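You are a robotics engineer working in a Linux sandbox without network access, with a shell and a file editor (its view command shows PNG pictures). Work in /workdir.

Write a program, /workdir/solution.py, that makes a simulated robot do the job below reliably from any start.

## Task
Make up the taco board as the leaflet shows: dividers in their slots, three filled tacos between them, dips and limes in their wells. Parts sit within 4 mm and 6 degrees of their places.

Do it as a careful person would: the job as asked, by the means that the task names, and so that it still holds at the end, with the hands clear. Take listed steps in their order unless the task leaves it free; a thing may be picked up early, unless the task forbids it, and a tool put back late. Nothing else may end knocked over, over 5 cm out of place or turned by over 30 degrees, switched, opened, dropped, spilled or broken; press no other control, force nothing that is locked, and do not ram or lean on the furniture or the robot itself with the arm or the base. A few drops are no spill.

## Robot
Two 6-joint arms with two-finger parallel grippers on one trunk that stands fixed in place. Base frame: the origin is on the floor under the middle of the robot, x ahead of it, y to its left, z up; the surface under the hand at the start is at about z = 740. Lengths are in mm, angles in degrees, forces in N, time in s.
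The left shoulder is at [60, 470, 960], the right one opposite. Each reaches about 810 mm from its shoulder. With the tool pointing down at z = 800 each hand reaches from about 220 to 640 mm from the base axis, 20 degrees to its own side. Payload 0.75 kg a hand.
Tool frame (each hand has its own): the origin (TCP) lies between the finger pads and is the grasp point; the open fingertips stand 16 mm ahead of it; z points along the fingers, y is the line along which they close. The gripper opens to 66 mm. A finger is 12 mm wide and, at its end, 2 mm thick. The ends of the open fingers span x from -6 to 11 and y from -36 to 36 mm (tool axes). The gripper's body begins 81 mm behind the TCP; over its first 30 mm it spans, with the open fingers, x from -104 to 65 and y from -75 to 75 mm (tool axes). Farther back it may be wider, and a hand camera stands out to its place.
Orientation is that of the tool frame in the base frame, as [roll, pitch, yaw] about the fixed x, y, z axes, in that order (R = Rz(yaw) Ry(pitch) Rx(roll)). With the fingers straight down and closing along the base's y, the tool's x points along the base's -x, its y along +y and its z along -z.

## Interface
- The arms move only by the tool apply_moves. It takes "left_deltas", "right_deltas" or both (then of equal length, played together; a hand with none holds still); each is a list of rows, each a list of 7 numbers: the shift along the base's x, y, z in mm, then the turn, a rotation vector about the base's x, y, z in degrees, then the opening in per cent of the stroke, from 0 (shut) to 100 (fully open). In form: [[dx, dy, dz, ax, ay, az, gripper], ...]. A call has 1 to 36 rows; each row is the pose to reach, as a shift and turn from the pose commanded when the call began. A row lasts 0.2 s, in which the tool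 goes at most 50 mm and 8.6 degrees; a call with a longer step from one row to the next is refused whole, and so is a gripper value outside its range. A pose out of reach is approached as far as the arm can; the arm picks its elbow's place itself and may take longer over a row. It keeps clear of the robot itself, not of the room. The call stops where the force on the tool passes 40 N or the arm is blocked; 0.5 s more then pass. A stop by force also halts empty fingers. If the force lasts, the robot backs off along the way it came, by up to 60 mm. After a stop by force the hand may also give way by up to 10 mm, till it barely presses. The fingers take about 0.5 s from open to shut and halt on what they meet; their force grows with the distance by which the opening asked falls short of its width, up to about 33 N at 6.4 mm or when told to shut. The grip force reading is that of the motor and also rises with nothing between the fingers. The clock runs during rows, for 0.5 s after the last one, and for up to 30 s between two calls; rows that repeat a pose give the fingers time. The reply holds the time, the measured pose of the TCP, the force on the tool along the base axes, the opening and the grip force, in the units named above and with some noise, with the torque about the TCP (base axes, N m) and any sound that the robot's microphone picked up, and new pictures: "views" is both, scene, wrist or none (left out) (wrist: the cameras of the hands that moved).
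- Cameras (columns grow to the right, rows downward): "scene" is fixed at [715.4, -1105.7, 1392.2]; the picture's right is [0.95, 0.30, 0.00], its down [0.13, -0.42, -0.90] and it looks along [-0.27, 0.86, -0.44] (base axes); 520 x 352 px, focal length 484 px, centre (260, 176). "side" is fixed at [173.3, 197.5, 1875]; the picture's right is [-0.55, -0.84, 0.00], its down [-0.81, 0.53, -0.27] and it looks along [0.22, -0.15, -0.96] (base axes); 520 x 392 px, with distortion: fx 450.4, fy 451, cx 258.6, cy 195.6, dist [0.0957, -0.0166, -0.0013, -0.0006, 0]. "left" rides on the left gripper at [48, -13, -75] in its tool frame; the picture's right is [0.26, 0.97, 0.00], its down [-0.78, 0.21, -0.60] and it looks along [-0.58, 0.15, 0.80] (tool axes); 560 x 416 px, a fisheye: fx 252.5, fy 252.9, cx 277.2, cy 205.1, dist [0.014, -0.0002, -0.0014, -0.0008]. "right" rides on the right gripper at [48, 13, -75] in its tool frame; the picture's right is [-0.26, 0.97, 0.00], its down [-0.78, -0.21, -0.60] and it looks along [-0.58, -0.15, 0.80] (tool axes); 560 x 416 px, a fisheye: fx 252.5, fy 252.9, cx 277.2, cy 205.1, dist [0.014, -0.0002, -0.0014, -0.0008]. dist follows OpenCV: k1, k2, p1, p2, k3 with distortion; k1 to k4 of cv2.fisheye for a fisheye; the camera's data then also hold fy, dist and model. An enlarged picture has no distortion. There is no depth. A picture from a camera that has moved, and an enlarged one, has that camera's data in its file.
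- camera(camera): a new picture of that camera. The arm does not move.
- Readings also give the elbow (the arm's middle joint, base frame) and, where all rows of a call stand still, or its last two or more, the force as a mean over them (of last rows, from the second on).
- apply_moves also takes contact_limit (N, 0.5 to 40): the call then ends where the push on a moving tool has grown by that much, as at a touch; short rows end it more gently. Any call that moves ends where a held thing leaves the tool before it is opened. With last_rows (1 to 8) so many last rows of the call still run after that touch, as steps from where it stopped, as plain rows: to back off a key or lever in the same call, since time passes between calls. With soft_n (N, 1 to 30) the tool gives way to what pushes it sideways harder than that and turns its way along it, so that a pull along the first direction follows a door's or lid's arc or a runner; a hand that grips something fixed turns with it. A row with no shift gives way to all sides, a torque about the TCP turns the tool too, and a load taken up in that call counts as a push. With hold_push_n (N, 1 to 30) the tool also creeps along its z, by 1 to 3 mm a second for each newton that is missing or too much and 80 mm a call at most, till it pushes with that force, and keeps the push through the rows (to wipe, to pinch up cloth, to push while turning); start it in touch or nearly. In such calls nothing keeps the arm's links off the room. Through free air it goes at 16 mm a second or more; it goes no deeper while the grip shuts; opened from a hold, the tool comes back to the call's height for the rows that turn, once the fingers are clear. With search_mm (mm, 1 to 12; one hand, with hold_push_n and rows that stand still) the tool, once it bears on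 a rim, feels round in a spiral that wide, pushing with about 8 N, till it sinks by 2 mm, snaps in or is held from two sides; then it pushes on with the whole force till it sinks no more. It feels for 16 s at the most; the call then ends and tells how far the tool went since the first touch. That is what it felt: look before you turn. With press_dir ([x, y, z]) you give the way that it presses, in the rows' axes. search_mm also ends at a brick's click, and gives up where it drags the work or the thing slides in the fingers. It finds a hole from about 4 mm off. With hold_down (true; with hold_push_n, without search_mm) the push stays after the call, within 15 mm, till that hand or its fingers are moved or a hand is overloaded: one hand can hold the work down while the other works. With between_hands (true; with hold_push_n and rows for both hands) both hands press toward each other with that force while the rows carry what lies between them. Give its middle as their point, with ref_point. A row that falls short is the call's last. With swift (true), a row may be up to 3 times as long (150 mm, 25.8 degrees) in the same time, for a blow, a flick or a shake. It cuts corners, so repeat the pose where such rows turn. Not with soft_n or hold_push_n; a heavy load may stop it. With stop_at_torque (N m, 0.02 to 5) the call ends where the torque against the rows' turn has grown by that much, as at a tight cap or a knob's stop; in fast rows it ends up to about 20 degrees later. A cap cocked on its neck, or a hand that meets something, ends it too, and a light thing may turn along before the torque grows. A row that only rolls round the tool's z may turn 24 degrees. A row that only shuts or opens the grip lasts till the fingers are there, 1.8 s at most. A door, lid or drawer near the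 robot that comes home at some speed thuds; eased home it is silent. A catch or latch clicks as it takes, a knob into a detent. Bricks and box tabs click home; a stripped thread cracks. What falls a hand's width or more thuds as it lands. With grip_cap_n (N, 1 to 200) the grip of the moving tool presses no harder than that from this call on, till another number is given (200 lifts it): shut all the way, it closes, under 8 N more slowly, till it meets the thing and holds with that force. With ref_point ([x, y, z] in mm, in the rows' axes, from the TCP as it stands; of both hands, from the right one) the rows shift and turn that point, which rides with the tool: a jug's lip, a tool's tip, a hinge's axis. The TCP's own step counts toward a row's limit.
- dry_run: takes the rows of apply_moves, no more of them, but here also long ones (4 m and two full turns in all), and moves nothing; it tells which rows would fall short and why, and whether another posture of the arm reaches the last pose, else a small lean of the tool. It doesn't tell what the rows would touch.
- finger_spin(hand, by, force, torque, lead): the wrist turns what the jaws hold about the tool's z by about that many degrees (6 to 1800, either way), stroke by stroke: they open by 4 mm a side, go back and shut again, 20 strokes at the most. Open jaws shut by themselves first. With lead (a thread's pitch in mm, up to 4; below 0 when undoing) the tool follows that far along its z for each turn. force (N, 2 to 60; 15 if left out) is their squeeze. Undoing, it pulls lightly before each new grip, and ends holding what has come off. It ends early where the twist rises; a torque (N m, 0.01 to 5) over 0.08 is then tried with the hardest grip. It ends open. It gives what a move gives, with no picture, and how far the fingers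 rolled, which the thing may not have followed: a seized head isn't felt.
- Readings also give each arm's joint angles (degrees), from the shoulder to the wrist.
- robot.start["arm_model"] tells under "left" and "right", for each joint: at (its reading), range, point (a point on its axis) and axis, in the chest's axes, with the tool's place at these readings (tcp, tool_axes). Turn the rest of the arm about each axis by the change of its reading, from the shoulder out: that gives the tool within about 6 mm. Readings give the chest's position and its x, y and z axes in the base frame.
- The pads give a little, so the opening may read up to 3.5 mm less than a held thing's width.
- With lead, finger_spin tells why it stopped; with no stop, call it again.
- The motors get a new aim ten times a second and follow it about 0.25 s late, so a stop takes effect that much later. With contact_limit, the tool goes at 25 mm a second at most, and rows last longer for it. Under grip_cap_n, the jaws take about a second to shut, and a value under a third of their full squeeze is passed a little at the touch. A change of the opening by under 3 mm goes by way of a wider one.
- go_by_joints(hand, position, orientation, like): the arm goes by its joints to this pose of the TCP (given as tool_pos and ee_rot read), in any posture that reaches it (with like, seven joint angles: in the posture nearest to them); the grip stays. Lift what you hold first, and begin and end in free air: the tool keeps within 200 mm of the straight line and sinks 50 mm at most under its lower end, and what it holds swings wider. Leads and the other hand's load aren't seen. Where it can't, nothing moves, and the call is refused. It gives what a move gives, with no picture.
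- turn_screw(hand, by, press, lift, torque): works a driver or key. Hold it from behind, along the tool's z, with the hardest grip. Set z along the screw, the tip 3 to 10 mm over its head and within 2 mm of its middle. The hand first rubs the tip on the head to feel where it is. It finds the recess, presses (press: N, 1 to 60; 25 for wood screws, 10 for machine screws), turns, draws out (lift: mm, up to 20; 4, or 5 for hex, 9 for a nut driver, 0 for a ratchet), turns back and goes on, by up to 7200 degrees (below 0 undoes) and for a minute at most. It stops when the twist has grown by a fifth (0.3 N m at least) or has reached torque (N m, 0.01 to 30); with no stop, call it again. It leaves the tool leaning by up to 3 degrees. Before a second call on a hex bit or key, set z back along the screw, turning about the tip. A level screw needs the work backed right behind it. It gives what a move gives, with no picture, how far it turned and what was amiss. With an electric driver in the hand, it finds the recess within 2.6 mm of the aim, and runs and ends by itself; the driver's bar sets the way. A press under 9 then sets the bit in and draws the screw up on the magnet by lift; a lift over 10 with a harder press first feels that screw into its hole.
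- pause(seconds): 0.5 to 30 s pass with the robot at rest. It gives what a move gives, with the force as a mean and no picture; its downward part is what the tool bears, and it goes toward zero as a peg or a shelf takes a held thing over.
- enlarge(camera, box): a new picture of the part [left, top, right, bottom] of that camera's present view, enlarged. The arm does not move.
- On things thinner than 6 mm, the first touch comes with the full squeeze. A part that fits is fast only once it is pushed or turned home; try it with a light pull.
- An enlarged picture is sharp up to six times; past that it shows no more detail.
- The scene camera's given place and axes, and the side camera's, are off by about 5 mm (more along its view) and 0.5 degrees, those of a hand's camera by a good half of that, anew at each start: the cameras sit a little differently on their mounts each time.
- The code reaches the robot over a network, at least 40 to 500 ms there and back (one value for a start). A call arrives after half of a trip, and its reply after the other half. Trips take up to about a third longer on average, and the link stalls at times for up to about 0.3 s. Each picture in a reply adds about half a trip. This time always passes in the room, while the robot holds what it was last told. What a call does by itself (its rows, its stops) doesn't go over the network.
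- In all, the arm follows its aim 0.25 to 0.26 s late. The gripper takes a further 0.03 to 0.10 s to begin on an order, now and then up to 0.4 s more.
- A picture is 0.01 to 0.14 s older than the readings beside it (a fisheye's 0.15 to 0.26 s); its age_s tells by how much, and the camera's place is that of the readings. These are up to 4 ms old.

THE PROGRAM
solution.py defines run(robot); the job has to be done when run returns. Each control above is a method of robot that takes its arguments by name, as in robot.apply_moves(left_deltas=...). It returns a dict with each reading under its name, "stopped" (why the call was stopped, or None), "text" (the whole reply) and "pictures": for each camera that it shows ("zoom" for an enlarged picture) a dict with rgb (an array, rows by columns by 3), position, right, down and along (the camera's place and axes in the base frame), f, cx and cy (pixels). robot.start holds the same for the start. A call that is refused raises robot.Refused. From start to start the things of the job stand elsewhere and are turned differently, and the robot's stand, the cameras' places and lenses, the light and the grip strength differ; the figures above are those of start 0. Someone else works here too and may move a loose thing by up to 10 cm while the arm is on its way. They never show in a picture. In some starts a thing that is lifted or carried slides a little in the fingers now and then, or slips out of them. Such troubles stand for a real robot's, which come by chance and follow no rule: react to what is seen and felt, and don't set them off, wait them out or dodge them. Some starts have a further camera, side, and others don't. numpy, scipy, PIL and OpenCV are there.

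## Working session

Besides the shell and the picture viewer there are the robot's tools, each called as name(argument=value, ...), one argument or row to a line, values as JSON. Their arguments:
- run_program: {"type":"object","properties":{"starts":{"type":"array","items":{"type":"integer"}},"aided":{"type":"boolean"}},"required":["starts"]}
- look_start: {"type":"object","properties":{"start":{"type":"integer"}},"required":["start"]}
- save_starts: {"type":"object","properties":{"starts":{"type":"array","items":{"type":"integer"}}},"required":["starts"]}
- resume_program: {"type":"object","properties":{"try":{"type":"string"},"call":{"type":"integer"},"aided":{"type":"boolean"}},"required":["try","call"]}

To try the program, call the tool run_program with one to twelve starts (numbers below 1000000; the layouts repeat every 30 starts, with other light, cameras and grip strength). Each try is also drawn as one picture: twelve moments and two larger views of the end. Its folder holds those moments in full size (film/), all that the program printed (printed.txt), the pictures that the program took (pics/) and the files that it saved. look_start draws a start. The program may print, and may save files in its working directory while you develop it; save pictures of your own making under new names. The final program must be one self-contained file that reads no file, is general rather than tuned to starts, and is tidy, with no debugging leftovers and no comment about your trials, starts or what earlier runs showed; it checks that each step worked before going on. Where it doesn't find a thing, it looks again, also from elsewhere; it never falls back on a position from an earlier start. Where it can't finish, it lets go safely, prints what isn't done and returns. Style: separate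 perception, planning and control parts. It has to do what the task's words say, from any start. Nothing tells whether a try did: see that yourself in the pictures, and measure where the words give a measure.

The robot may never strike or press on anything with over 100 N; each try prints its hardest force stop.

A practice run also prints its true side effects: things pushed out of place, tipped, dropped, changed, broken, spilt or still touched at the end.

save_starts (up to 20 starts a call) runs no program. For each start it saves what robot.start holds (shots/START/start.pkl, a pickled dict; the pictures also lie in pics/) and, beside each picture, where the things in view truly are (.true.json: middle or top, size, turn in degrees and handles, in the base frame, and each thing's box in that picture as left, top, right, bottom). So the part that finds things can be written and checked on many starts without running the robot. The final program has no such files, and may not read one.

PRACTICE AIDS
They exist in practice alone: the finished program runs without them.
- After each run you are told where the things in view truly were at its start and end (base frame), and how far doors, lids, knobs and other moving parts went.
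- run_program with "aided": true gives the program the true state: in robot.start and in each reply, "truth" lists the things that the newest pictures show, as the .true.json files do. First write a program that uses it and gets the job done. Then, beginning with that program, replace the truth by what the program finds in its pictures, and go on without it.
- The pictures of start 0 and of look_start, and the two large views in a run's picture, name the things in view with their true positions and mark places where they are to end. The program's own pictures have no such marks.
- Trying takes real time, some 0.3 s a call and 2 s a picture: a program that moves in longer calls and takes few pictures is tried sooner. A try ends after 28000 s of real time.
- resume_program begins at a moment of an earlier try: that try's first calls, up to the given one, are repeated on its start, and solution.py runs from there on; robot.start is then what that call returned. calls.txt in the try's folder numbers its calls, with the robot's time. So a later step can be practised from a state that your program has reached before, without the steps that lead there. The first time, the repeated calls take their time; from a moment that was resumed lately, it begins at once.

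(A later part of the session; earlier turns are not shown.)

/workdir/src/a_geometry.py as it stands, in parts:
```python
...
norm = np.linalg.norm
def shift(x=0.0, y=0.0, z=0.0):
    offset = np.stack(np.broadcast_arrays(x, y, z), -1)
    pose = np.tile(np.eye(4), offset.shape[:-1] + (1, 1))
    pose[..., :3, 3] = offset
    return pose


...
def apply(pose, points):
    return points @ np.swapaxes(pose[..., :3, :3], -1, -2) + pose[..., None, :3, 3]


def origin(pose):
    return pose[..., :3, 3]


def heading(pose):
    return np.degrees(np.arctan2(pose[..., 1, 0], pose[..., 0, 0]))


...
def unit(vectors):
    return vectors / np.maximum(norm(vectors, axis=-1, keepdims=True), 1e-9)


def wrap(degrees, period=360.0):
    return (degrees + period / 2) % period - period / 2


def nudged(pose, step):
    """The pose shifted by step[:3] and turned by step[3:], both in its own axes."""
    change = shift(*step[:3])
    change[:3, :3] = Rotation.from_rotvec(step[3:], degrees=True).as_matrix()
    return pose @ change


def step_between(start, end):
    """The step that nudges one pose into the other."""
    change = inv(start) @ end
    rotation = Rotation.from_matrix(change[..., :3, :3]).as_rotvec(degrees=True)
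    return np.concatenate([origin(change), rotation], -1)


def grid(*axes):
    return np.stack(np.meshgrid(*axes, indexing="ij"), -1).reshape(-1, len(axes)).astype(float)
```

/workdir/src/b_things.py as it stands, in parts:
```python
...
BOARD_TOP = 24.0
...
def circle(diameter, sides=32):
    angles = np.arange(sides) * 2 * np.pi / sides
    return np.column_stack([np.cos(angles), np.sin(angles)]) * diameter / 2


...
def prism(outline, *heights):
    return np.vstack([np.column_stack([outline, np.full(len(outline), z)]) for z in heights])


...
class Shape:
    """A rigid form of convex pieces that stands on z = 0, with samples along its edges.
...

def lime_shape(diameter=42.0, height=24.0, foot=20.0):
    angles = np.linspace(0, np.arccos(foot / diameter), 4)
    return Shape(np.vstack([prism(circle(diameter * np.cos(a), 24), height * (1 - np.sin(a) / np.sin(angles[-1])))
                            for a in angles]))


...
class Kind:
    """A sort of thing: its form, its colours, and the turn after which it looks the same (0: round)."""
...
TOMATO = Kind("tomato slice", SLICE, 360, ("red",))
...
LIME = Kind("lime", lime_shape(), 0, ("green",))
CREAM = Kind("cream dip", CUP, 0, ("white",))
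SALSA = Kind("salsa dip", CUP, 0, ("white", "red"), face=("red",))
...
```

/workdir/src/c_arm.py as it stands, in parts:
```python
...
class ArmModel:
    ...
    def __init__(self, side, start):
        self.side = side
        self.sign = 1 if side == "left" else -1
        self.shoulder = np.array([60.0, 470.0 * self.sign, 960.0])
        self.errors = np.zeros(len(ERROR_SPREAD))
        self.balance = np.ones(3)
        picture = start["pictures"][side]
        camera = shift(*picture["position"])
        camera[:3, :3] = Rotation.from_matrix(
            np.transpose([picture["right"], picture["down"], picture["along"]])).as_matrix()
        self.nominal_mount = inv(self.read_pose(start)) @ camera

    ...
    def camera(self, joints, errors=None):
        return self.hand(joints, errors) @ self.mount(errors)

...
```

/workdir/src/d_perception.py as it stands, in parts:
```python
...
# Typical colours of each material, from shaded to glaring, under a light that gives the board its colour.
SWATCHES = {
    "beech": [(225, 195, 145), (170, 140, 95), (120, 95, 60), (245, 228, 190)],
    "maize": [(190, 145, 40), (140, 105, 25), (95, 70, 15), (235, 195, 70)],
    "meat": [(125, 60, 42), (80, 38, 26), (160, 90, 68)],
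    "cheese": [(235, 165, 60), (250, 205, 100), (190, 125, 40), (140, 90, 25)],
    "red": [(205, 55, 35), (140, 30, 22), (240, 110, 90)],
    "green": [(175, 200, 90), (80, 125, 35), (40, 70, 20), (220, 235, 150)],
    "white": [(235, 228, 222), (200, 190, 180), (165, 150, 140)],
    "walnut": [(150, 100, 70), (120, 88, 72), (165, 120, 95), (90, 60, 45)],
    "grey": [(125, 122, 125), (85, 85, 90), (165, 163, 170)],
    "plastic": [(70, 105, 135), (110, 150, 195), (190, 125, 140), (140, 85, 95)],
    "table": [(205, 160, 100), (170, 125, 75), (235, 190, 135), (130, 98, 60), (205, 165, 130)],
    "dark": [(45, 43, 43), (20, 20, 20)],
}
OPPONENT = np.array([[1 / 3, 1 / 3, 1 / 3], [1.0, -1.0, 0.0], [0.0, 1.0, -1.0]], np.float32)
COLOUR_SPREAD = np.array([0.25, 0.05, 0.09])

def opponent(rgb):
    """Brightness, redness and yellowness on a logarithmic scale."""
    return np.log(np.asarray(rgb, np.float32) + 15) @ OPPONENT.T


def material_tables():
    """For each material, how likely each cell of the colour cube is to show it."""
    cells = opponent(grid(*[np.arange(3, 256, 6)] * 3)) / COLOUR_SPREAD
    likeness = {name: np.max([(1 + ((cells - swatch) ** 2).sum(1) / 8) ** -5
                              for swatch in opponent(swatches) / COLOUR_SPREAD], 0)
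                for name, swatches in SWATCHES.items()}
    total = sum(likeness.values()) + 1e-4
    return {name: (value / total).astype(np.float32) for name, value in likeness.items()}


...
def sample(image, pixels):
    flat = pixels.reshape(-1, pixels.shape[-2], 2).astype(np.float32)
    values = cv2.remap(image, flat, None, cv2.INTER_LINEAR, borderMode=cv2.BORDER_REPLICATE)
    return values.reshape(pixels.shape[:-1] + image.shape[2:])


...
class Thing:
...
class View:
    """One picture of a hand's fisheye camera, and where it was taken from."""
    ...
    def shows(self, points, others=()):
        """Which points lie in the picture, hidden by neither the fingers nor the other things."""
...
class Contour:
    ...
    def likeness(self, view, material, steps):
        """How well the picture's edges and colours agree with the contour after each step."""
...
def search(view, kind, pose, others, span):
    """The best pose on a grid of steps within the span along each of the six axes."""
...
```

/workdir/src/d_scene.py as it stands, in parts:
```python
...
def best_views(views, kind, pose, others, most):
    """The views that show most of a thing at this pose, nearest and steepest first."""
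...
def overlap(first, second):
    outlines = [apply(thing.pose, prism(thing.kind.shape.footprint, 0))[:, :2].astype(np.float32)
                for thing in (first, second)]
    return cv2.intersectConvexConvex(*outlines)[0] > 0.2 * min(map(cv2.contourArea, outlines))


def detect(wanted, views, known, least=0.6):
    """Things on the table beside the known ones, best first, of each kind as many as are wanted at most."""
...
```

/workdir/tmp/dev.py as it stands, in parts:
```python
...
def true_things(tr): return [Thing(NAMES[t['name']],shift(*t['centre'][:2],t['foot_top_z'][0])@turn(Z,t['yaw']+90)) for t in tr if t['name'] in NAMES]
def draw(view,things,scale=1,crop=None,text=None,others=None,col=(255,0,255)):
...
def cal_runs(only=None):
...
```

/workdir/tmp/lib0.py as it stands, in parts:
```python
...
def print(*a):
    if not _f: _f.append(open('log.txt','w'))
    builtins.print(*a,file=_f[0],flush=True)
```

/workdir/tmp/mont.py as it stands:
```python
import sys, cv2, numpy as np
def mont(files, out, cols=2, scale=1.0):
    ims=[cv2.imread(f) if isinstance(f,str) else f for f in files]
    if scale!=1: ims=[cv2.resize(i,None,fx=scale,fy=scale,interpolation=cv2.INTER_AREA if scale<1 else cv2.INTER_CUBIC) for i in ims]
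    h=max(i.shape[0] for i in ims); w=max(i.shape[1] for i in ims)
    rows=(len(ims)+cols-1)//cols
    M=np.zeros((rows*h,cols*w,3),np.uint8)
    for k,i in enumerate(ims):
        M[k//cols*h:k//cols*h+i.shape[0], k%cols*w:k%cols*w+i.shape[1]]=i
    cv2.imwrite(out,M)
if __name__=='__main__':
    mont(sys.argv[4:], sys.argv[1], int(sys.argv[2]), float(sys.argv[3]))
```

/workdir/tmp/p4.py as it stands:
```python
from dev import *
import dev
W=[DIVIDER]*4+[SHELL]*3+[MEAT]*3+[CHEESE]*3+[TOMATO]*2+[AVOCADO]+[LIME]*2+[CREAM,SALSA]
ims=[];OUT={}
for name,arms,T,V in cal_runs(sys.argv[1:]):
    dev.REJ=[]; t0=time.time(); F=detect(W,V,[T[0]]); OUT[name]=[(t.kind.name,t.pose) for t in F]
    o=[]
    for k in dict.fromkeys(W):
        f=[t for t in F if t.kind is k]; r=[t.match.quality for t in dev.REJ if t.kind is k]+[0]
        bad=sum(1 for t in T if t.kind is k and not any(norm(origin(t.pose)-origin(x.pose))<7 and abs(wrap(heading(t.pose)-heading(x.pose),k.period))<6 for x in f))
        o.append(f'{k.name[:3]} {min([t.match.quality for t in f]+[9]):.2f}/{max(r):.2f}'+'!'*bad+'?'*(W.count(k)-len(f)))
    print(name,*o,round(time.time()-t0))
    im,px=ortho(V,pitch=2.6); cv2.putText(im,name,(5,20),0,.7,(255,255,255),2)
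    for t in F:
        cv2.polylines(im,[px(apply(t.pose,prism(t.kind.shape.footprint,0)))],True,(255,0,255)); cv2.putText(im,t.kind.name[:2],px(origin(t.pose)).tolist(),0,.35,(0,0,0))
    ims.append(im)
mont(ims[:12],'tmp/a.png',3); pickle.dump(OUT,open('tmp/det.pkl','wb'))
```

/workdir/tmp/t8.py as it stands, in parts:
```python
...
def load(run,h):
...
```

View /workdir/tmp/a.png

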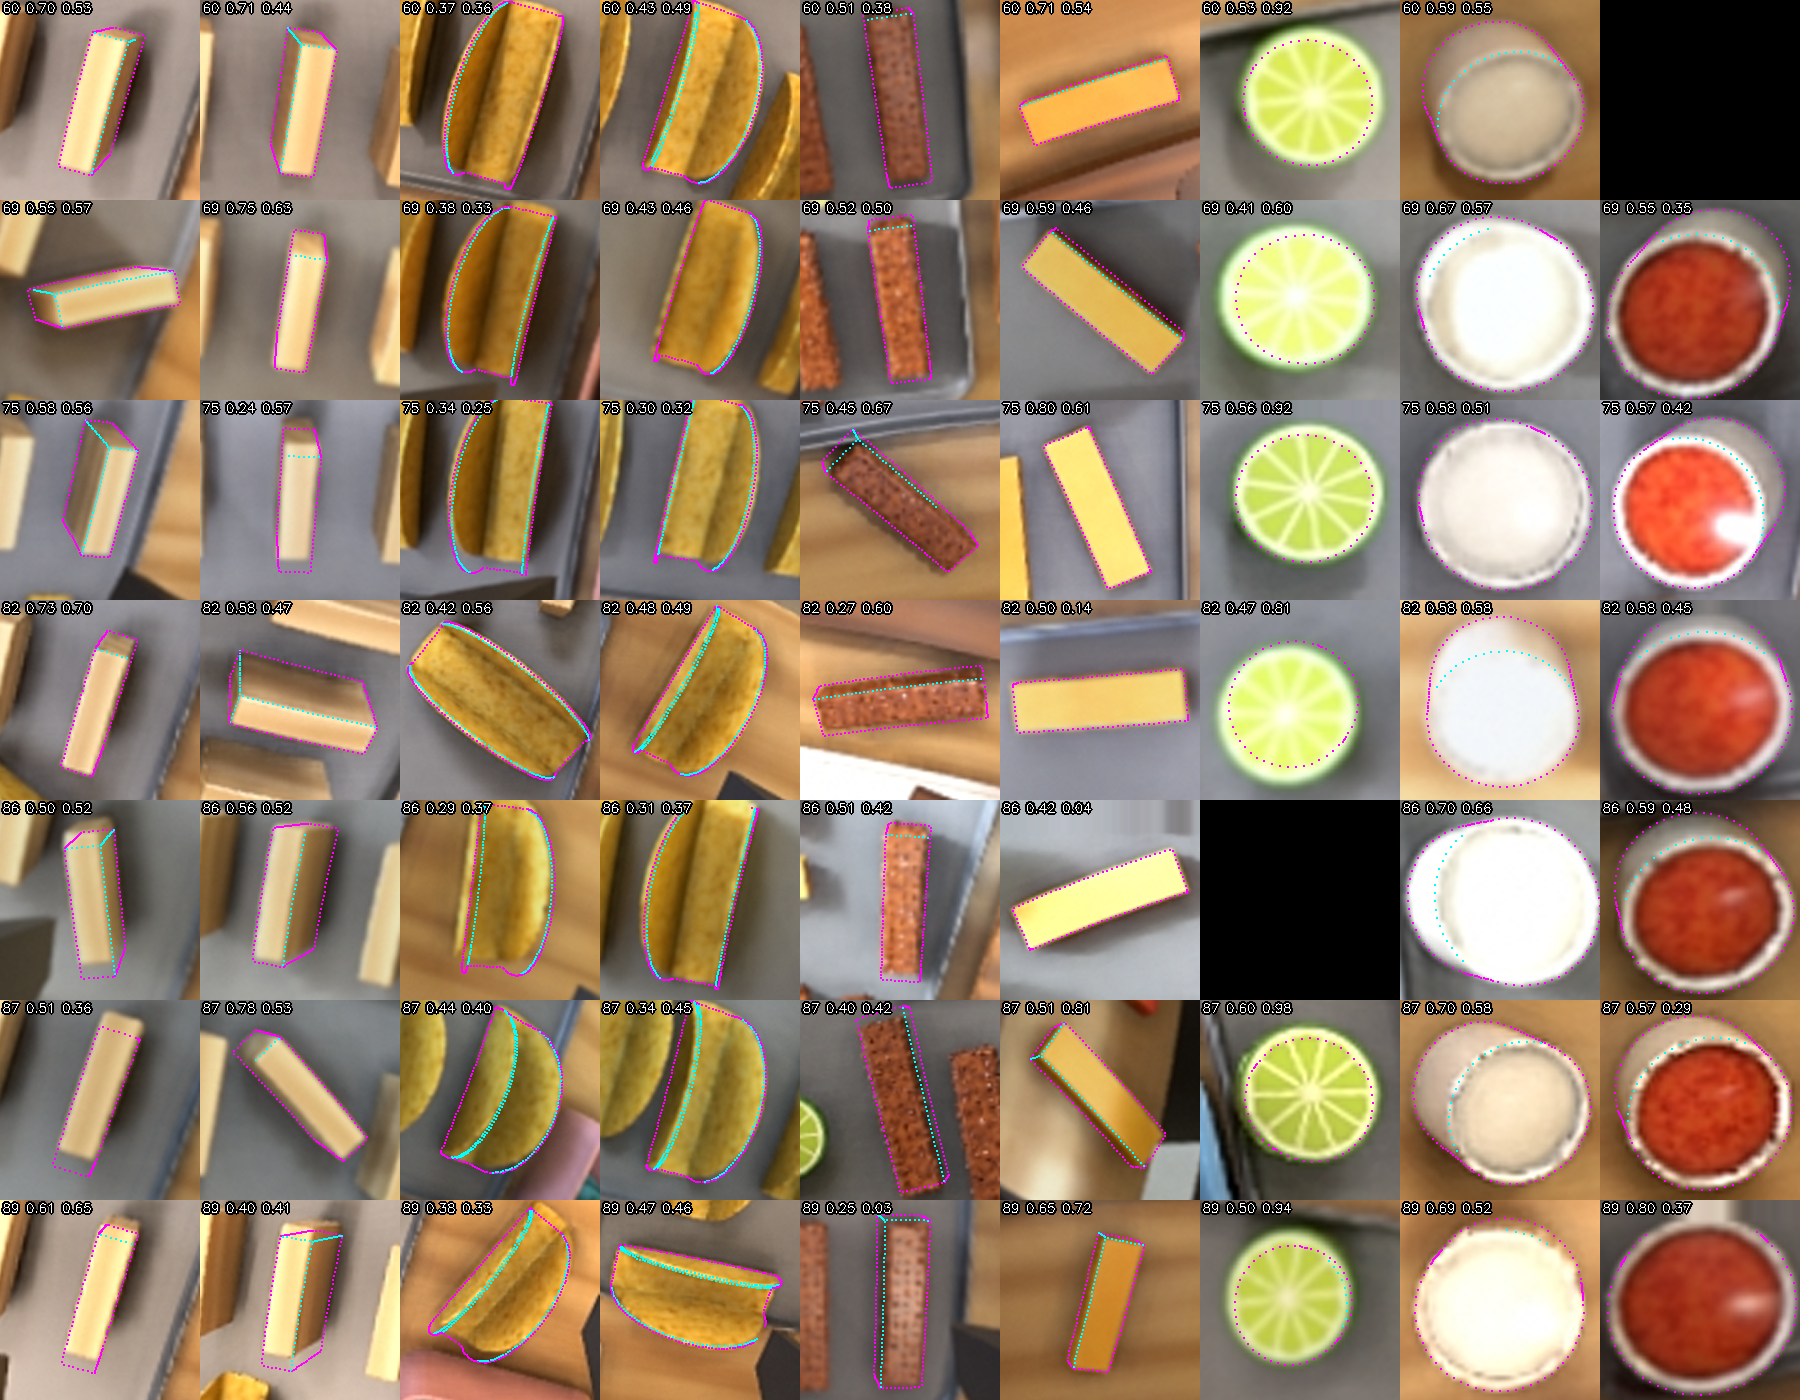

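```bash
cd /workdir; ls runs/006_start25/pics | grep png | tr '\n' ' '; python3 tmp/mont.py tmp/a.png 4 0.6 $(ls runs/006_start25/pics/*zoom*.png | head -12); python3 -c "
import pickle
L=pickle.load(open('runs/006_start25/log.pkl','rb')); print(type(L),len(L)); x=L[1]; print(type(x), x.keys() if isinstance(x,dict) else [type(y) for y in x])"
```

```text
000_left.png 000_right.png 000_scene.png 000_side.png 004_zoom.png 005_zoom.png 006_zoom.png 007_zoom.png 008_zoom.png 010_zoom.png 011_zoom.png 012_zoom.png 013_zoom.png 014_zoom.png 015_zoom.png 016_zoom.png 017_zoom.png 019_zoom.png 020_zoom.png 021_zoom.png 022_zoom.png 023_zoom.png 024_zoom.png 025_zoom.png 026_zoom.png 028_zoom.png 029_zoom.png 030_zoom.png 031_zoom.png 032_zoom.png 033_zoom.png 036_zoom.png 038_zoom.png 041_zoom.png 044_zoom.png 045_zoom.png 048_left.png 050_zoom.png 051_zoom.png <class 'list'> 43
<class 'dict'> dict_keys(['n', 'name', 'kw', 'cmd', 'tag', 'r', 'wall'])
```

View /workdir/tmp/a.png

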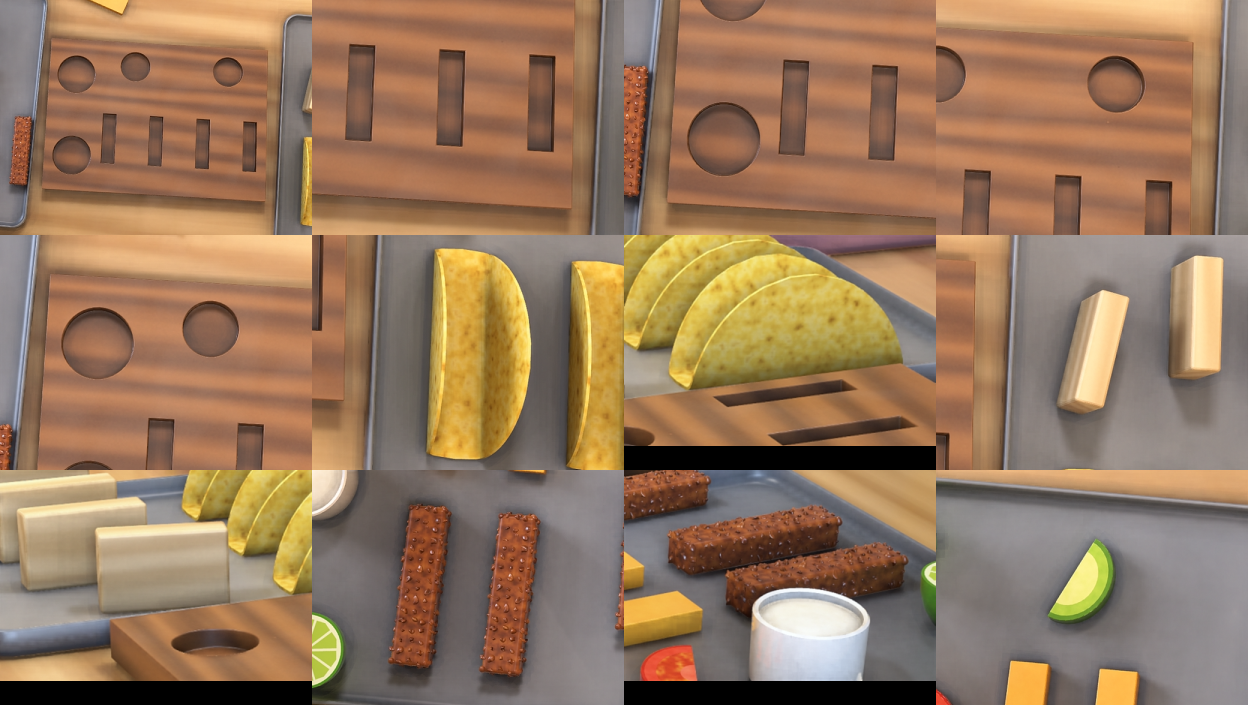

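```bash
cd /workdir; python3 tmp/mont.py tmp/a.png 5 0.6 $(ls runs/006_start25/pics/*zoom*.png | sed -n 13,27p)
```

```text
(no output)
```

View /workdir/tmp/a.png

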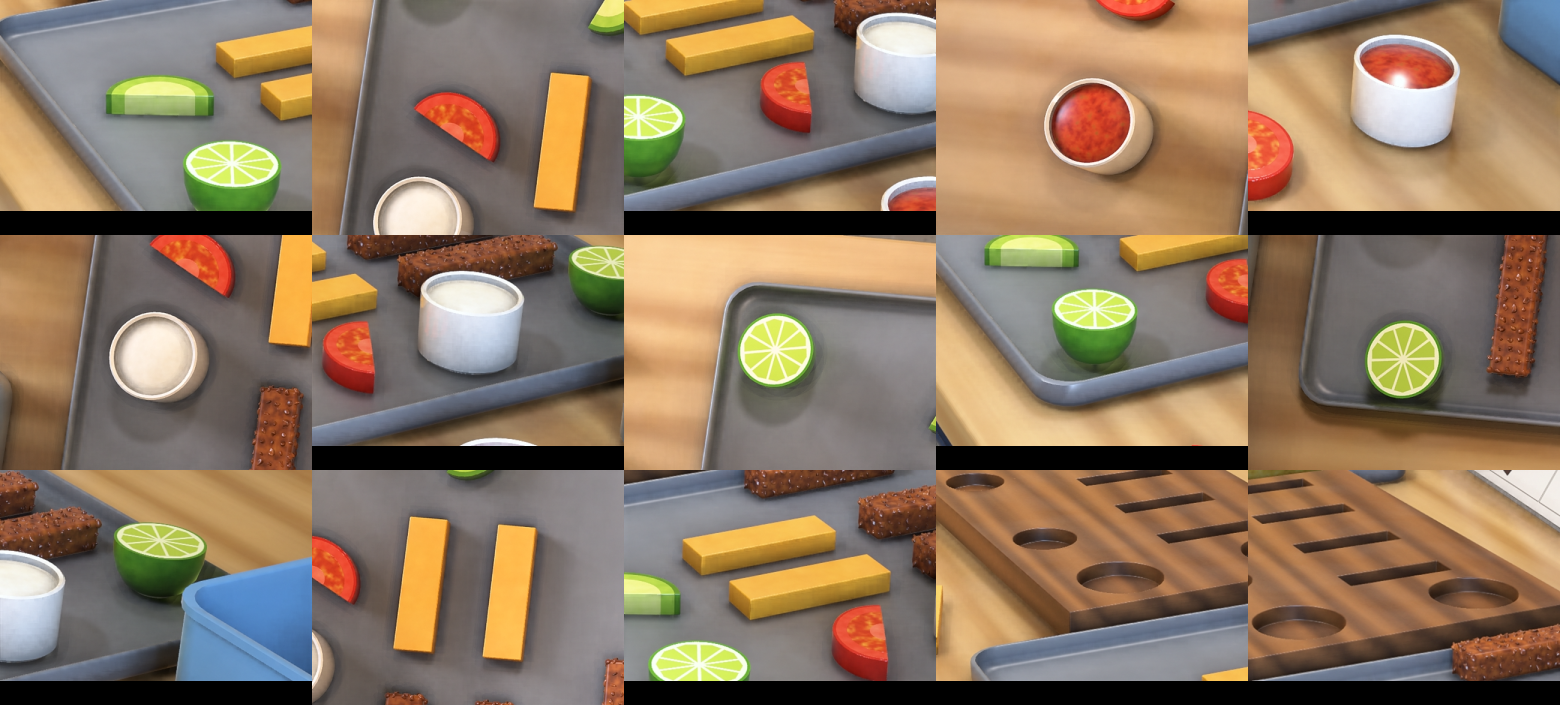

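```bash
cd /workdir; cat >> tmp/dev.py <<'EOF'
class Zoom(View):
    def __init__(self,p):
        self.p=p; View.__init__(self,None,None,66,dict(p,dist=[0,0,0,0]))
    def refresh(self):
        p=self.p; c=shift(*p['position']); u,_,v=np.linalg.svd(np.transpose([p['right'],p['down'],p['along']])); c[:3,:3]=u@v
        self.camera=c; self.eye=origin(c); self.cells=(self.rgb//6).astype(np.int32)@np.int32([43*43,43,1]); self.free=cv2.erode(np.ones(self.rgb.shape[:2],np.float32),np.ones((7,7)),borderValue=0)
    def project(self,P):
        l=(P-self.eye)@self.camera[:3,:3]; return l[...,:2]/np.maximum(l[...,2:],1)*self.focal+self.centre
    def ground(self,u,v,z):
        d=self.camera[:3,:3]@np.r_[(np.array([u,v])-self.centre)/self.focal,1]; return self.eye+d*(z-self.eye[2])/d[2]
EOF
cat > tmp/p6.py <<'EOF'
from dev import *
L=pickle.load(open('runs/006_start25/log.pkl','rb')); Zs=[Zoom(l['r']['pictures']['zoom']) for l in L if 'zoom' in (l['r'].get('pictures') or {})]
import json
T=true_things(json.load(open(glob.glob('shots/25/pics/*scene*.true.json')[0]))['things'])
ims=[]; rng=np.random.default_rng(0)
def put(im,v,P,c,s=1.5):
    for p in v.project(P): cv2.circle(im,np.round((p+.5)*s-.5).astype(int).tolist(),0,c,-1)
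for v in Zs[25:27]:
    ms=[fit(v,BOARD,nudged(T[0].pose,rng.normal(0,[20,20,12,1,1,2])),[],[30,30,30,4,4,5],reaches=(30,20,15,10,6,4,2,2)) for _ in range(60)]
    m=max(ms,key=lambda m:m.support); print(m.support,step_between(T[0].pose,m.pose)); im=draw(v,[Thing(BOARD,m.pose)],1.5)
    for h,c in((10,(0,255,0)),(14,(0,0,255))): put(im,v,apply(m.pose,BOARD.shape.points[BOARD.shape.rims][::2]-[0,0,h]),c)
    ims.append(im)
def best(v,u,w,mk,ps,col):
    R=[]
    for p in ps:
        k=Kind('x',mk(*p),0,col); g=v.ground(u,w,744+k.shape.size[2]); m=fit(v,k,shift(*g[:2],744),[],[30,30,30,3,3,.001],reaches=(15,10,8,6,4,3,2,2)); R.append((m.support,p,k,m))
    R.sort(key=lambda r:-r[0]); print([(round(r[0],2),r[1]) for r in R[:5]],origin(R[0][3].pose)); t=Thing(R[0][2],R[0][3].pose); return draw(v,[t],1.5,(t.middle,390))
a=[best(Zs[19],(472-312)/.6,(292-235)/.6,lambda d,b,h:Shape(np.vstack([prism(circle(b),0),prism(circle(d),h)])),[(54,b,h) for b in(50,52,53,54) for h in range(32,43)],('white',)),
best(Zs[21],(1095-936)/.6,(310-235)/.6,lime_shape,[(48,h,f) for h in range(24,35) for f in(16,20,24,28,32)],('green',))]
ims.append(np.hstack(a))
v=Zs[6]; R=[]
for s in T[5],T[9],T[13]:
  for _ in range(25): R.append(fit(v,SHELL,nudged(s.pose,rng.normal(0,[15,15,12,1,1,2])),[],[30,30,30,3,3,4],reaches=(30,20,15,10,6,4,2,2)))
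m=max(R,key=lambda m:m.support*m.share); ims.append(draw(v,[Thing(SHELL,m.pose)],1.5))
mont(ims,'tmp/a.png',2)
EOF
python3 tmp/p6.py
```

```text
0.4266848950430716 [ 6.08  5.9   4.89  0.43 -0.03 -0.14]
0.4949505886265225 [ 5.09  3.93  5.65  0.4   0.   -0.1 ]
[(np.float64(0.1), (54, 52, 34)), (np.float64(0.1), (54, 50, 32)), (np.float64(0.1), (54, 50, 40)), (np.float64(0.09), (54, 53, 35)), (np.float64(0.09), (54, 50, 33))] [ 332.22 -313.29  718.27]
[(np.float64(0.14), (48, 34, 16)), (np.float64(0.13), (48, 33, 16)), (np.float64(0.12), (48, 33, 24)), (np.float64(0.12), (48, 26, 24)), (np.float64(0.11), (48, 29, 24))] [ 612.73 -283.83  744.26]
```

View /workdir/tmp/a.png

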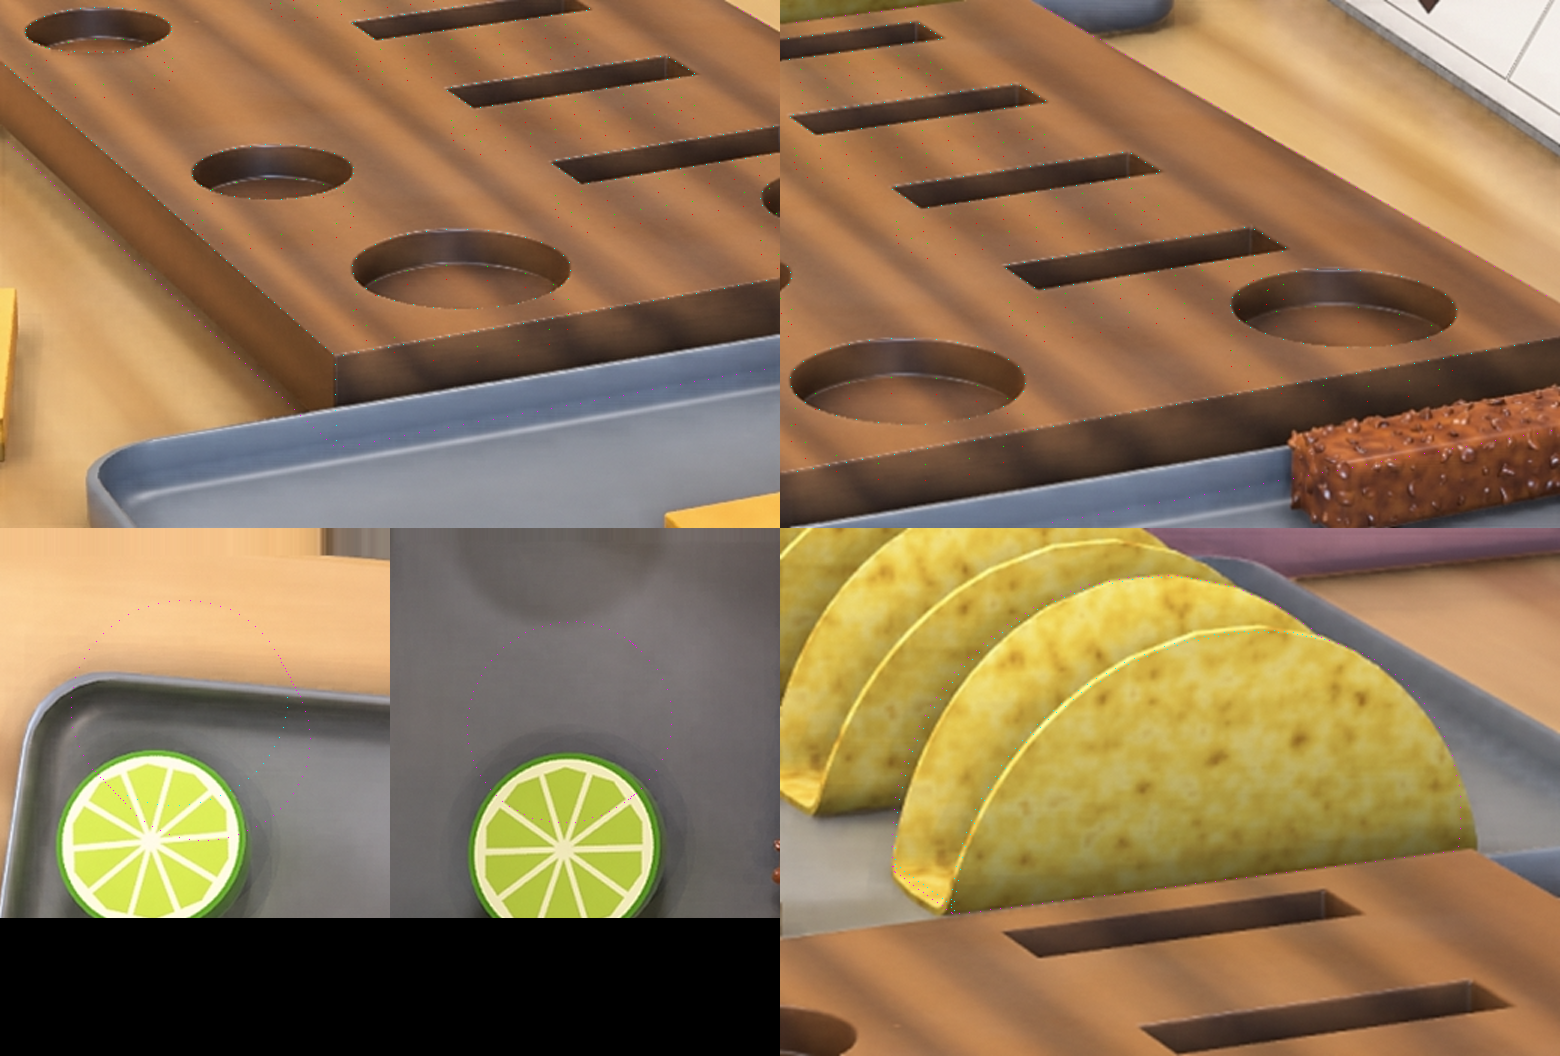

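```bash
cd /workdir; cat > tmp/p6.py <<'EOF'
from dev import *
L=pickle.load(open('runs/006_start25/log.pkl','rb')); Zs=[Zoom(l['r']['pictures']['zoom']) for l in L if 'zoom' in (l['r'].get('pictures') or {})]
def best(v,u,w,mk,ps,col):
    R=[]
    for p in ps:
        k=Kind('x',mk(*p),0,col); g=v.ground(u,w,744+k.shape.size[2]); m=fit(v,k,shift(*g[:2],744),[],[30,30,30,1,1,.001],reaches=(15,10,8,6,4,3,2,2)); R.append((m.support,p,k,m))
    R.sort(key=lambda r:-r[0]); print([('%.2f'%r[0],r[1]) for r in R[:5]],origin(R[0][3].pose)); t=Thing(R[0][2],R[0][3].pose); return draw(v,[t],2,(t.middle,420))
cup=lambda d,b,h:Shape(np.vstack([prism(circle(b),0),prism(circle(d),h)]))
a=[best(Zs[i],u/.6,w/.6,cup,[(54,b,h) for b in(50,52,53,54) for h in range(32,43)],('white',)) for i,u,w in((18,160,57),(16,157,62))]
a+=[best(Zs[i],u/.6,w/.6,lime_shape,[(48,h,f) for h in range(24,35) for f in(16,20,24,28,32)],('green',)) for i,u,w in((20,159,75),(22,160,73))]
mont(a,'tmp/a.png',4)
# size from the calibrated fisheye views
D=pickle.load(open('tmp/det.pkl','rb')); A={'lime':[],'dip':[]}
for name,arms,T,V in cal_runs():
    for n,p in D[name]:
        key=n.split()[-1]
        if key not in A: continue
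        k=Kind('x',lime_shape(48,28,24),0,('green',)) if key=='lime' else Kind('x',cup(54,53,36),0,('white',)); H=k.shape.size[2]
        rays=[]
        for v in best_views(V,k,p,[],4):
            m=fit(v,k,search(v,k,p,[],[8,8,0,0,0,0]),[],[30,30,30,.3,.3,.001])
            if m.support>.55: rays.append((v.eye,apply(m.pose,np.array([[0,0,H]]))[0]))
        if len(rays)>2:
            E,P=map(np.array,zip(*rays)); U=unit(P-E); M=np.eye(3)-U[:,:,None]*U[:,None]; x=np.linalg.solve(M.sum(0),(M@E[...,None]).sum(0))[:,0]
            A[key].append((x[2]-740,k.shape.size[0]*np.mean(norm(x-E,axis=1)/norm(P-E,axis=1))))
for k,a in A.items(): a=np.array(a); print(k,np.sort(a[:,0]).round(0),np.median(a,0))
EOF
python3 tmp/p6.py
```

```text
[('0.57', (54, 53, 34)), ('0.55', (54, 52, 34)), ('0.51', (54, 54, 34)), ('0.51', (54, 52, 35)), ('0.50', (54, 53, 35))] [ 548.91 -281.69  743.45]
[('0.63', (54, 53, 34)), ('0.56', (54, 52, 34)), ('0.55', (54, 54, 34)), ('0.51', (54, 53, 35)), ('0.50', (54, 53, 33))] [ 463.69 -426.94  738.3 ]
[('0.63', (48, 31, 28)), ('0.62', (48, 26, 32)), ('0.62', (48, 29, 28)), ('0.62', (48, 30, 28)), ('0.61', (48, 28, 28))] [ 386.45 -279.58  729.67]
[('0.53', (48, 31, 24)), ('0.52', (48, 32, 20)), ('0.50', (48, 34, 20)), ('0.50', (48, 32, 24)), ('0.49', (48, 29, 32))] [ 668.93 -253.49  730.91]
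lime [32. 32. 32. 33. 33. 33. 33. 34. 34. 34. 35. 35. 36. 36.] [33.51 45.68]
dip [35. 36. 39. 39. 40. 40. 41. 41. 41. 42. 42. 42. 42. 43. 44. 44. 45.] [41.3  52.98]
```

View /workdir/tmp/a.png

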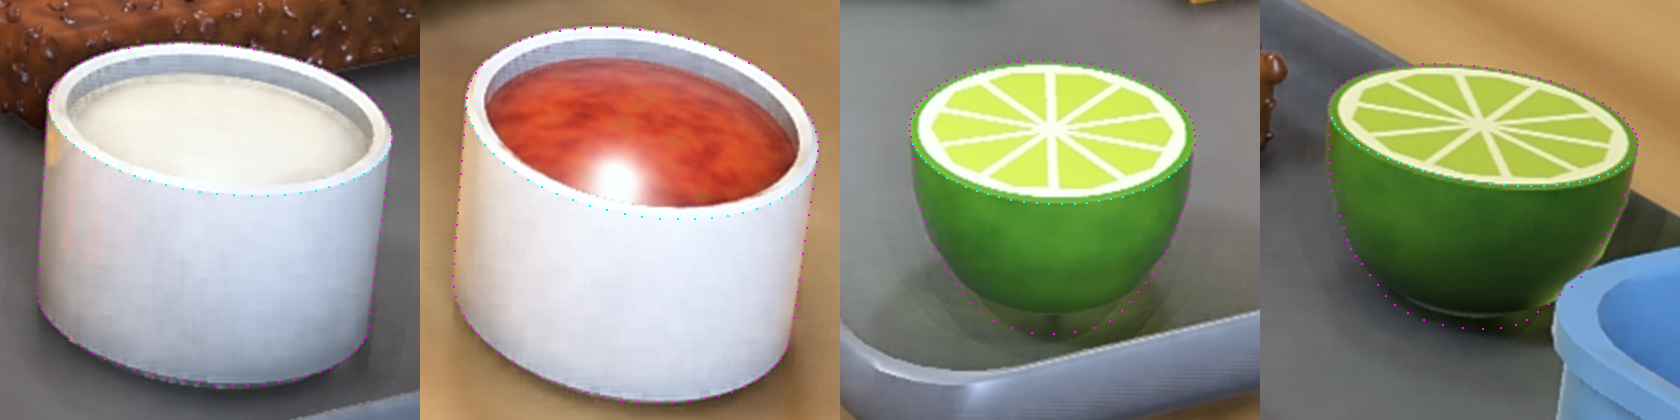

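```bash
cd /workdir; sed -i 's/def lime_shape(diameter=42.0, height=24.0, foot=20.0)/def lime_shape(diameter=46.0, height=26.0, foot=29.0)/' src/b_things.py
cat > tmp/p7.py <<'EOF'
from dev import *
D=pickle.load(open('tmp/det.pkl','rb')); K={k.name:k for k in(LIME,CREAM,SALSA,TOMATO)}; S={}; rng=np.random.default_rng(0)
def mask(v,t):
    m=np.zeros(v.rgb.shape[:2],np.uint8)
    for c in t.kind.shape.pieces: cv2.fillConvexPoly(m,cv2.convexHull(v.project(apply(t.pose,c)).round().astype(np.int32)),1)
    return m
def add(n,v,px,k=60):
    if len(px)>20: px=px[rng.integers(len(px),size=k)]; S.setdefault(n,[]).append(np.where(px<250,np.minimum(px*v.arm.balance,255),px))
for name,arms,T,V in cal_runs():
    T+=[Thing(K[n],p) for n,p in D[name] if n in K and not any(overlap(Thing(K[n],p),t) for t in T)]
    for t in T[1:]:
        oth=[o for o in T if o is not t]
        for v in best_views(V,t.kind,t.pose,oth,4):
            m=fit(v,t.kind,search(v,t.kind,t.pose,oth,[5,5,0,0,0,0]),oth,[4,4,3,.3,.3,1])
            if m.support<.33 or m.share<.95: continue
            M=mask(v,Thing(t.kind,m.pose)); add(t.kind.name,v,v.rgb[cv2.erode(M,np.ones((5,5)))>0])
            if t in T[:16]:
                ring=(cv2.dilate(M,np.ones((15,15)))>0)&(cv2.dilate(M|np.max([mask(v,o) for o in oth],0),np.ones((7,7)))==0)&(v.free>0)
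                add('tray' if origin(t.pose)[2]>742 else 'table',v,v.rgb[ring])
    top = apply(T[0].pose, grid(np.arange(-100, 101, 5), np.arange(-150, 151, 5), [BOARD_TOP]))
    for v in V: add('board',v,sample(v.rgb,v.project(top))[v.shows(top,T[1:])])
S={n:np.vstack(x) for n,x in S.items()}; pickle.dump(S,open('tmp/cols.pkl','wb'))
im=np.zeros((len(S)*50,1500,3),np.uint8)
for i,(n,x) in enumerate(S.items()):
    f=(opponent(x)/COLOUR_SPREAD).astype(np.float32); _,lab,_=cv2.kmeans(f,6,None,(3,50,.01),4,cv2.KMEANS_PP_CENTERS); lab=lab[:,0]
    C=sorted([(tuple(np.median(x[lab==j],0).round().astype(int).tolist()),round(100*(lab==j).mean())) for j in range(6)],key=lambda c:sum(c[0]))
    print(n,*[f'{c}{p}'.replace(' ','') for c,p in C])
EOF
python3 tmp/p7.py
```

```text
divider (117,83,46)10 (122,97,68)17 (149,128,96)11 (221,180,124)22 (244,210,154)26 (255,236,182)13
tray (73,68,62)6 (93,93,99)21 (104,100,96)21 (145,105,70)3 (131,128,127)31 (129,131,142)17
shell (132,85,11)7 (136,103,35)23 (147,106,28)18 (186,146,51)23 (191,156,65)25 (232,216,112)4
meat (68,39,28)7 (65,57,58)4 (110,54,27)16 (136,73,46)35 (148,87,62)26 (149,99,81)12
cheese (121,74,15)5 (203,140,42)13 (243,177,70)25 (252,193,92)28 (255,221,116)18 (253,234,162)10
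table (76,72,71)3 (133,102,70)16 (151,109,66)20 (189,147,96)33 (194,159,116)21 (163,159,158)8
tomato slice (146,35,20)4 (218,80,37)19 (226,82,56)28 (236,105,62)27 (252,132,96)17 (225,179,165)5
avocado slice (52,68,9)2 (106,101,46)2 (107,142,51)8 (174,204,80)36 (215,220,121)30 (241,241,153)22
lime (57,54,46)1 (52,78,28)6 (193,215,91)19 (208,226,122)31 (220,238,158)29 (239,252,200)13
cream dip (157,132,101)6 (164,151,136)15 (183,176,168)12 (230,216,199)21 (218,235,250)7 (254,252,244)39
board (55,30,16)2 (94,65,49)13 (142,93,62)25 (130,102,90)10 (149,103,74)30 (144,105,84)20
salsa dip (170,54,27)15 (178,63,39)26 (163,69,53)10 (156,89,76)8 (173,129,115)10 (173,157,141)32
```

```bash
cd /workdir; python3 - <<'EOF'
import re
s=open('src/d_perception.py').read()
a=s.index('SWATCHES = {'); b=s.index('OPPONENT =')
s=s[:a]+'''SWATCHES = {
    "beech": [(120, 92, 60), (149, 128, 96), (221, 180, 124), (244, 210, 154), (255, 240, 190)],
    "maize": [(100, 72, 15), (132, 88, 14), (142, 105, 31), (188, 150, 56), (225, 185, 65), (236, 216, 112)],
    "meat": [(68, 36, 25), (110, 54, 29), (136, 72, 46), (150, 90, 70), (185, 105, 68)],
    "cheese": [(140, 88, 20), (203, 140, 42), (243, 177, 70), (252, 195, 95), (255, 221, 116), (255, 248, 155)],
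    "red": [(146, 35, 20), (175, 58, 33), (220, 80, 45), (236, 105, 62), (252, 132, 96)],
    "green": [(45, 72, 15), (70, 130, 35), (107, 142, 51), (180, 208, 85), (212, 224, 122), (236, 245, 165)],
    "white": [(164, 151, 136), (185, 180, 178), (230, 216, 199), (220, 228, 240), (254, 252, 244)],
    "walnut": [(60, 38, 25), (94, 65, 49), (142, 93, 62), (146, 104, 78), (130, 102, 90), (185, 130, 95)],
    "grey": [(73, 70, 68), (98, 97, 98), (131, 128, 127), (129, 131, 142), (170, 168, 174)],
    "table": [(133, 102, 70), (151, 109, 66), (189, 147, 96), (194, 159, 116), (220, 172, 115)],
    "plastic": [(70, 105, 135), (110, 150, 195), (190, 125, 140), (140, 85, 95)],
    "dark": [(45, 43, 43), (20, 20, 20)],
}
BACKGROUNDS = ("walnut", "grey", "table")
'''+s[b:]
s=s.replace('''    total = sum(likeness.values()) + 1e-4
    return {name: (value / total).astype(np.float32) for name, value in likeness.items()}''','''    rivalry = {name: value * (1.0 if name in BACKGROUNDS else 0.15) for name, value in likeness.items()}
    total = sum(rivalry.values()) + 1e-3
    return {name: (value / (value + total - rivalry[name])).astype(np.float32) for name, value in likeness.items()}''')
open('src/d_perception.py','w').write(s)
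s=open('tmp/p4.py').read().replace('<7 and','<12 and')
open('tmp/p4.py','w').write(s)
EOF
python3 tmp/p4.py
```

```text
60 div 0.92/0.44 she 0.79/0.53 mea 0.62/0.60! che 0.98/0.00 tom 0.96/0.42 avo 1.11/0.00 lim 0.97/0.00 cre 0.86/0.52 sal 9.00/0.58? 7
62 div 0.79/0.67 she 0.86/0.53 mea 0.69/0.64 che 0.98/0.00 tom 1.08/0.23 avo 1.11/0.00 lim 0.85/0.00 cre 0.90/0.50 sal 0.65/0.00 6
61 div 0.87/0.48 she 0.83/0.47 mea 0.66/0.65! che 0.94/0.49 tom 0.78/0.00 avo 1.12/0.00 lim 1.16/0.00 cre 0.86/0.44 sal 0.65/0.00 6
63 div 0.88/0.47 she 0.76/0.54 mea 0.61/0.60! che 0.92/0.56 tom 0.92/0.00 avo 1.08/0.00 lim 0.72/0.00 cre 0.97/0.45 sal 0.76/0.00 6
67 div 0.91/0.48 she 0.81/0.57 mea 0.63/0.58! che 1.00/0.50 tom 0.95/0.00 avo 1.09/0.00 lim 1.05/0.00 cre 0.83/0.45 sal 0.87/0.48 6
69 div 0.83/0.79 she 0.70/0.56 mea 0.65/0.54!? che 0.95/0.50 tom 0.78/0.30 avo 0.84/0.00 lim 0.83/0.34 cre 0.96/0.54 sal 0.67/0.00 6
72 div 0.81/0.48 she 0.83/0.54 mea 0.70/0.63! che 1.08/0.00 tom 1.10/0.00 avo 1.10/0.00 lim 1.00/0.00 cre 0.75/0.53 sal 0.79/0.00 6
74 div 0.92/0.62 she 0.83/0.57 mea 0.75/0.74! che 0.82/0.00 tom 0.94/0.37 avo 0.97/0.00 lim 0.67/0.00 cre 0.94/0.44 sal 0.92/0.00 7
75 div 0.81/0.47 she 0.69/0.57 mea 0.69/0.62 che 1.04/0.00 tom 0.90/0.00 avo 0.97/0.00 lim 0.90/0.00 cre 0.93/0.50 sal 0.81/0.00 7
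79 div 0.93/0.45 she 0.89/0.56 mea 0.66/0.64! che 1.02/0.60 tom 1.10/0.27 avo 1.06/0.00 lim 0.83/0.00 cre 0.81/0.61 sal 0.70/0.00 7
82 div 0.97/0.77 she 0.84/0.60 mea 0.64/0.62! che 0.94/0.64 tom 1.02/0.56? avo 1.11/0.00 lim 0.91/0.00 cre 0.77/0.54 sal 0.66/0.33 6
86 div 0.76/0.66 she 0.78/0.56 mea 0.69/0.56!? che 0.94/0.00!? tom 0.64/0.00 avo 1.15/0.45 lim 9.00/0.54?? cre 0.70/0.57 sal 0.67/0.00 6
87 div 0.92/0.54 she 0.78/0.61 mea 0.76/0.65! che 1.01/0.00 tom 1.08/0.31 avo 1.21/0.00 lim 0.92/0.00 cre 0.92/0.54 sal 0.74/0.00 6
89 div 0.86/0.33 she 0.68/0.56! mea 0.65/0.60!? che 0.91/0.00 tom 0.94/0.51 avo 1.18/0.00 lim 0.95/0.00 cre 0.87/0.56 sal 0.71/0.00 7
```

```bash
cd /workdir; cat > tmp/p4.py <<'EOF'
from dev import *
import dev
W=[DIVIDER]*4+[SHELL]*3+[MEAT]*3+[CHEESE]*3+[TOMATO]*2+[AVOCADO]+[LIME]*2+[CREAM,SALSA]
ims=[];OUT={};worst=[];rej=[]
for name,arms,T,V in cal_runs(sys.argv[1:]):
    dev.REJ=[]; t0=time.time(); F=detect(W,V,[T[0]],0.2); OUT[name]=[(t.kind.name,t.pose) for t in F]
    o=[]
    def pic(t,tag):
        vs=best_views(V,t.kind,t.pose,[T[0]],1)
        return draw(vs[0],[t],1.3,(t.middle,150),f'{name}{tag} {t.kind.name[:3]} {t.match.support:.2f} {t.match.colour:.2f}') if vs else np.zeros((9,9,3),np.uint8)
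    for k in dict.fromkeys(W):
        f=[t for t in F if t.kind is k]; r=[t.match.quality for t in dev.REJ if t.kind is k]+[0]
        bad=sum(1 for t in T if t.kind is k and not any(norm(origin(t.pose)-origin(x.pose))<12 and abs(wrap(heading(t.pose)-heading(x.pose),k.period))<6 for x in f))
        o.append(f'{k.name[:3]} {min([t.match.quality for t in f]+[9]):.2f}/{max(r):.2f}'+'!'*bad+'?'*(W.count(k)-len(f)))
    print(name,*o,round(time.time()-t0))
    worst+=[(t.match.quality,pic(t,'+')) for t in F]; rej+=[(-t.match.quality,pic(t,'-')) for t in dev.REJ]
mont([p for _,p in sorted(worst,key=lambda x:x[0])[:24]+sorted(rej,key=lambda x:x[0])[:24]],'tmp/a.png',12); pickle.dump(OUT,open('tmp/det.pkl','wb'))
EOF
python3 tmp/p4.py >/dev/null
```

```text
(no output)
```

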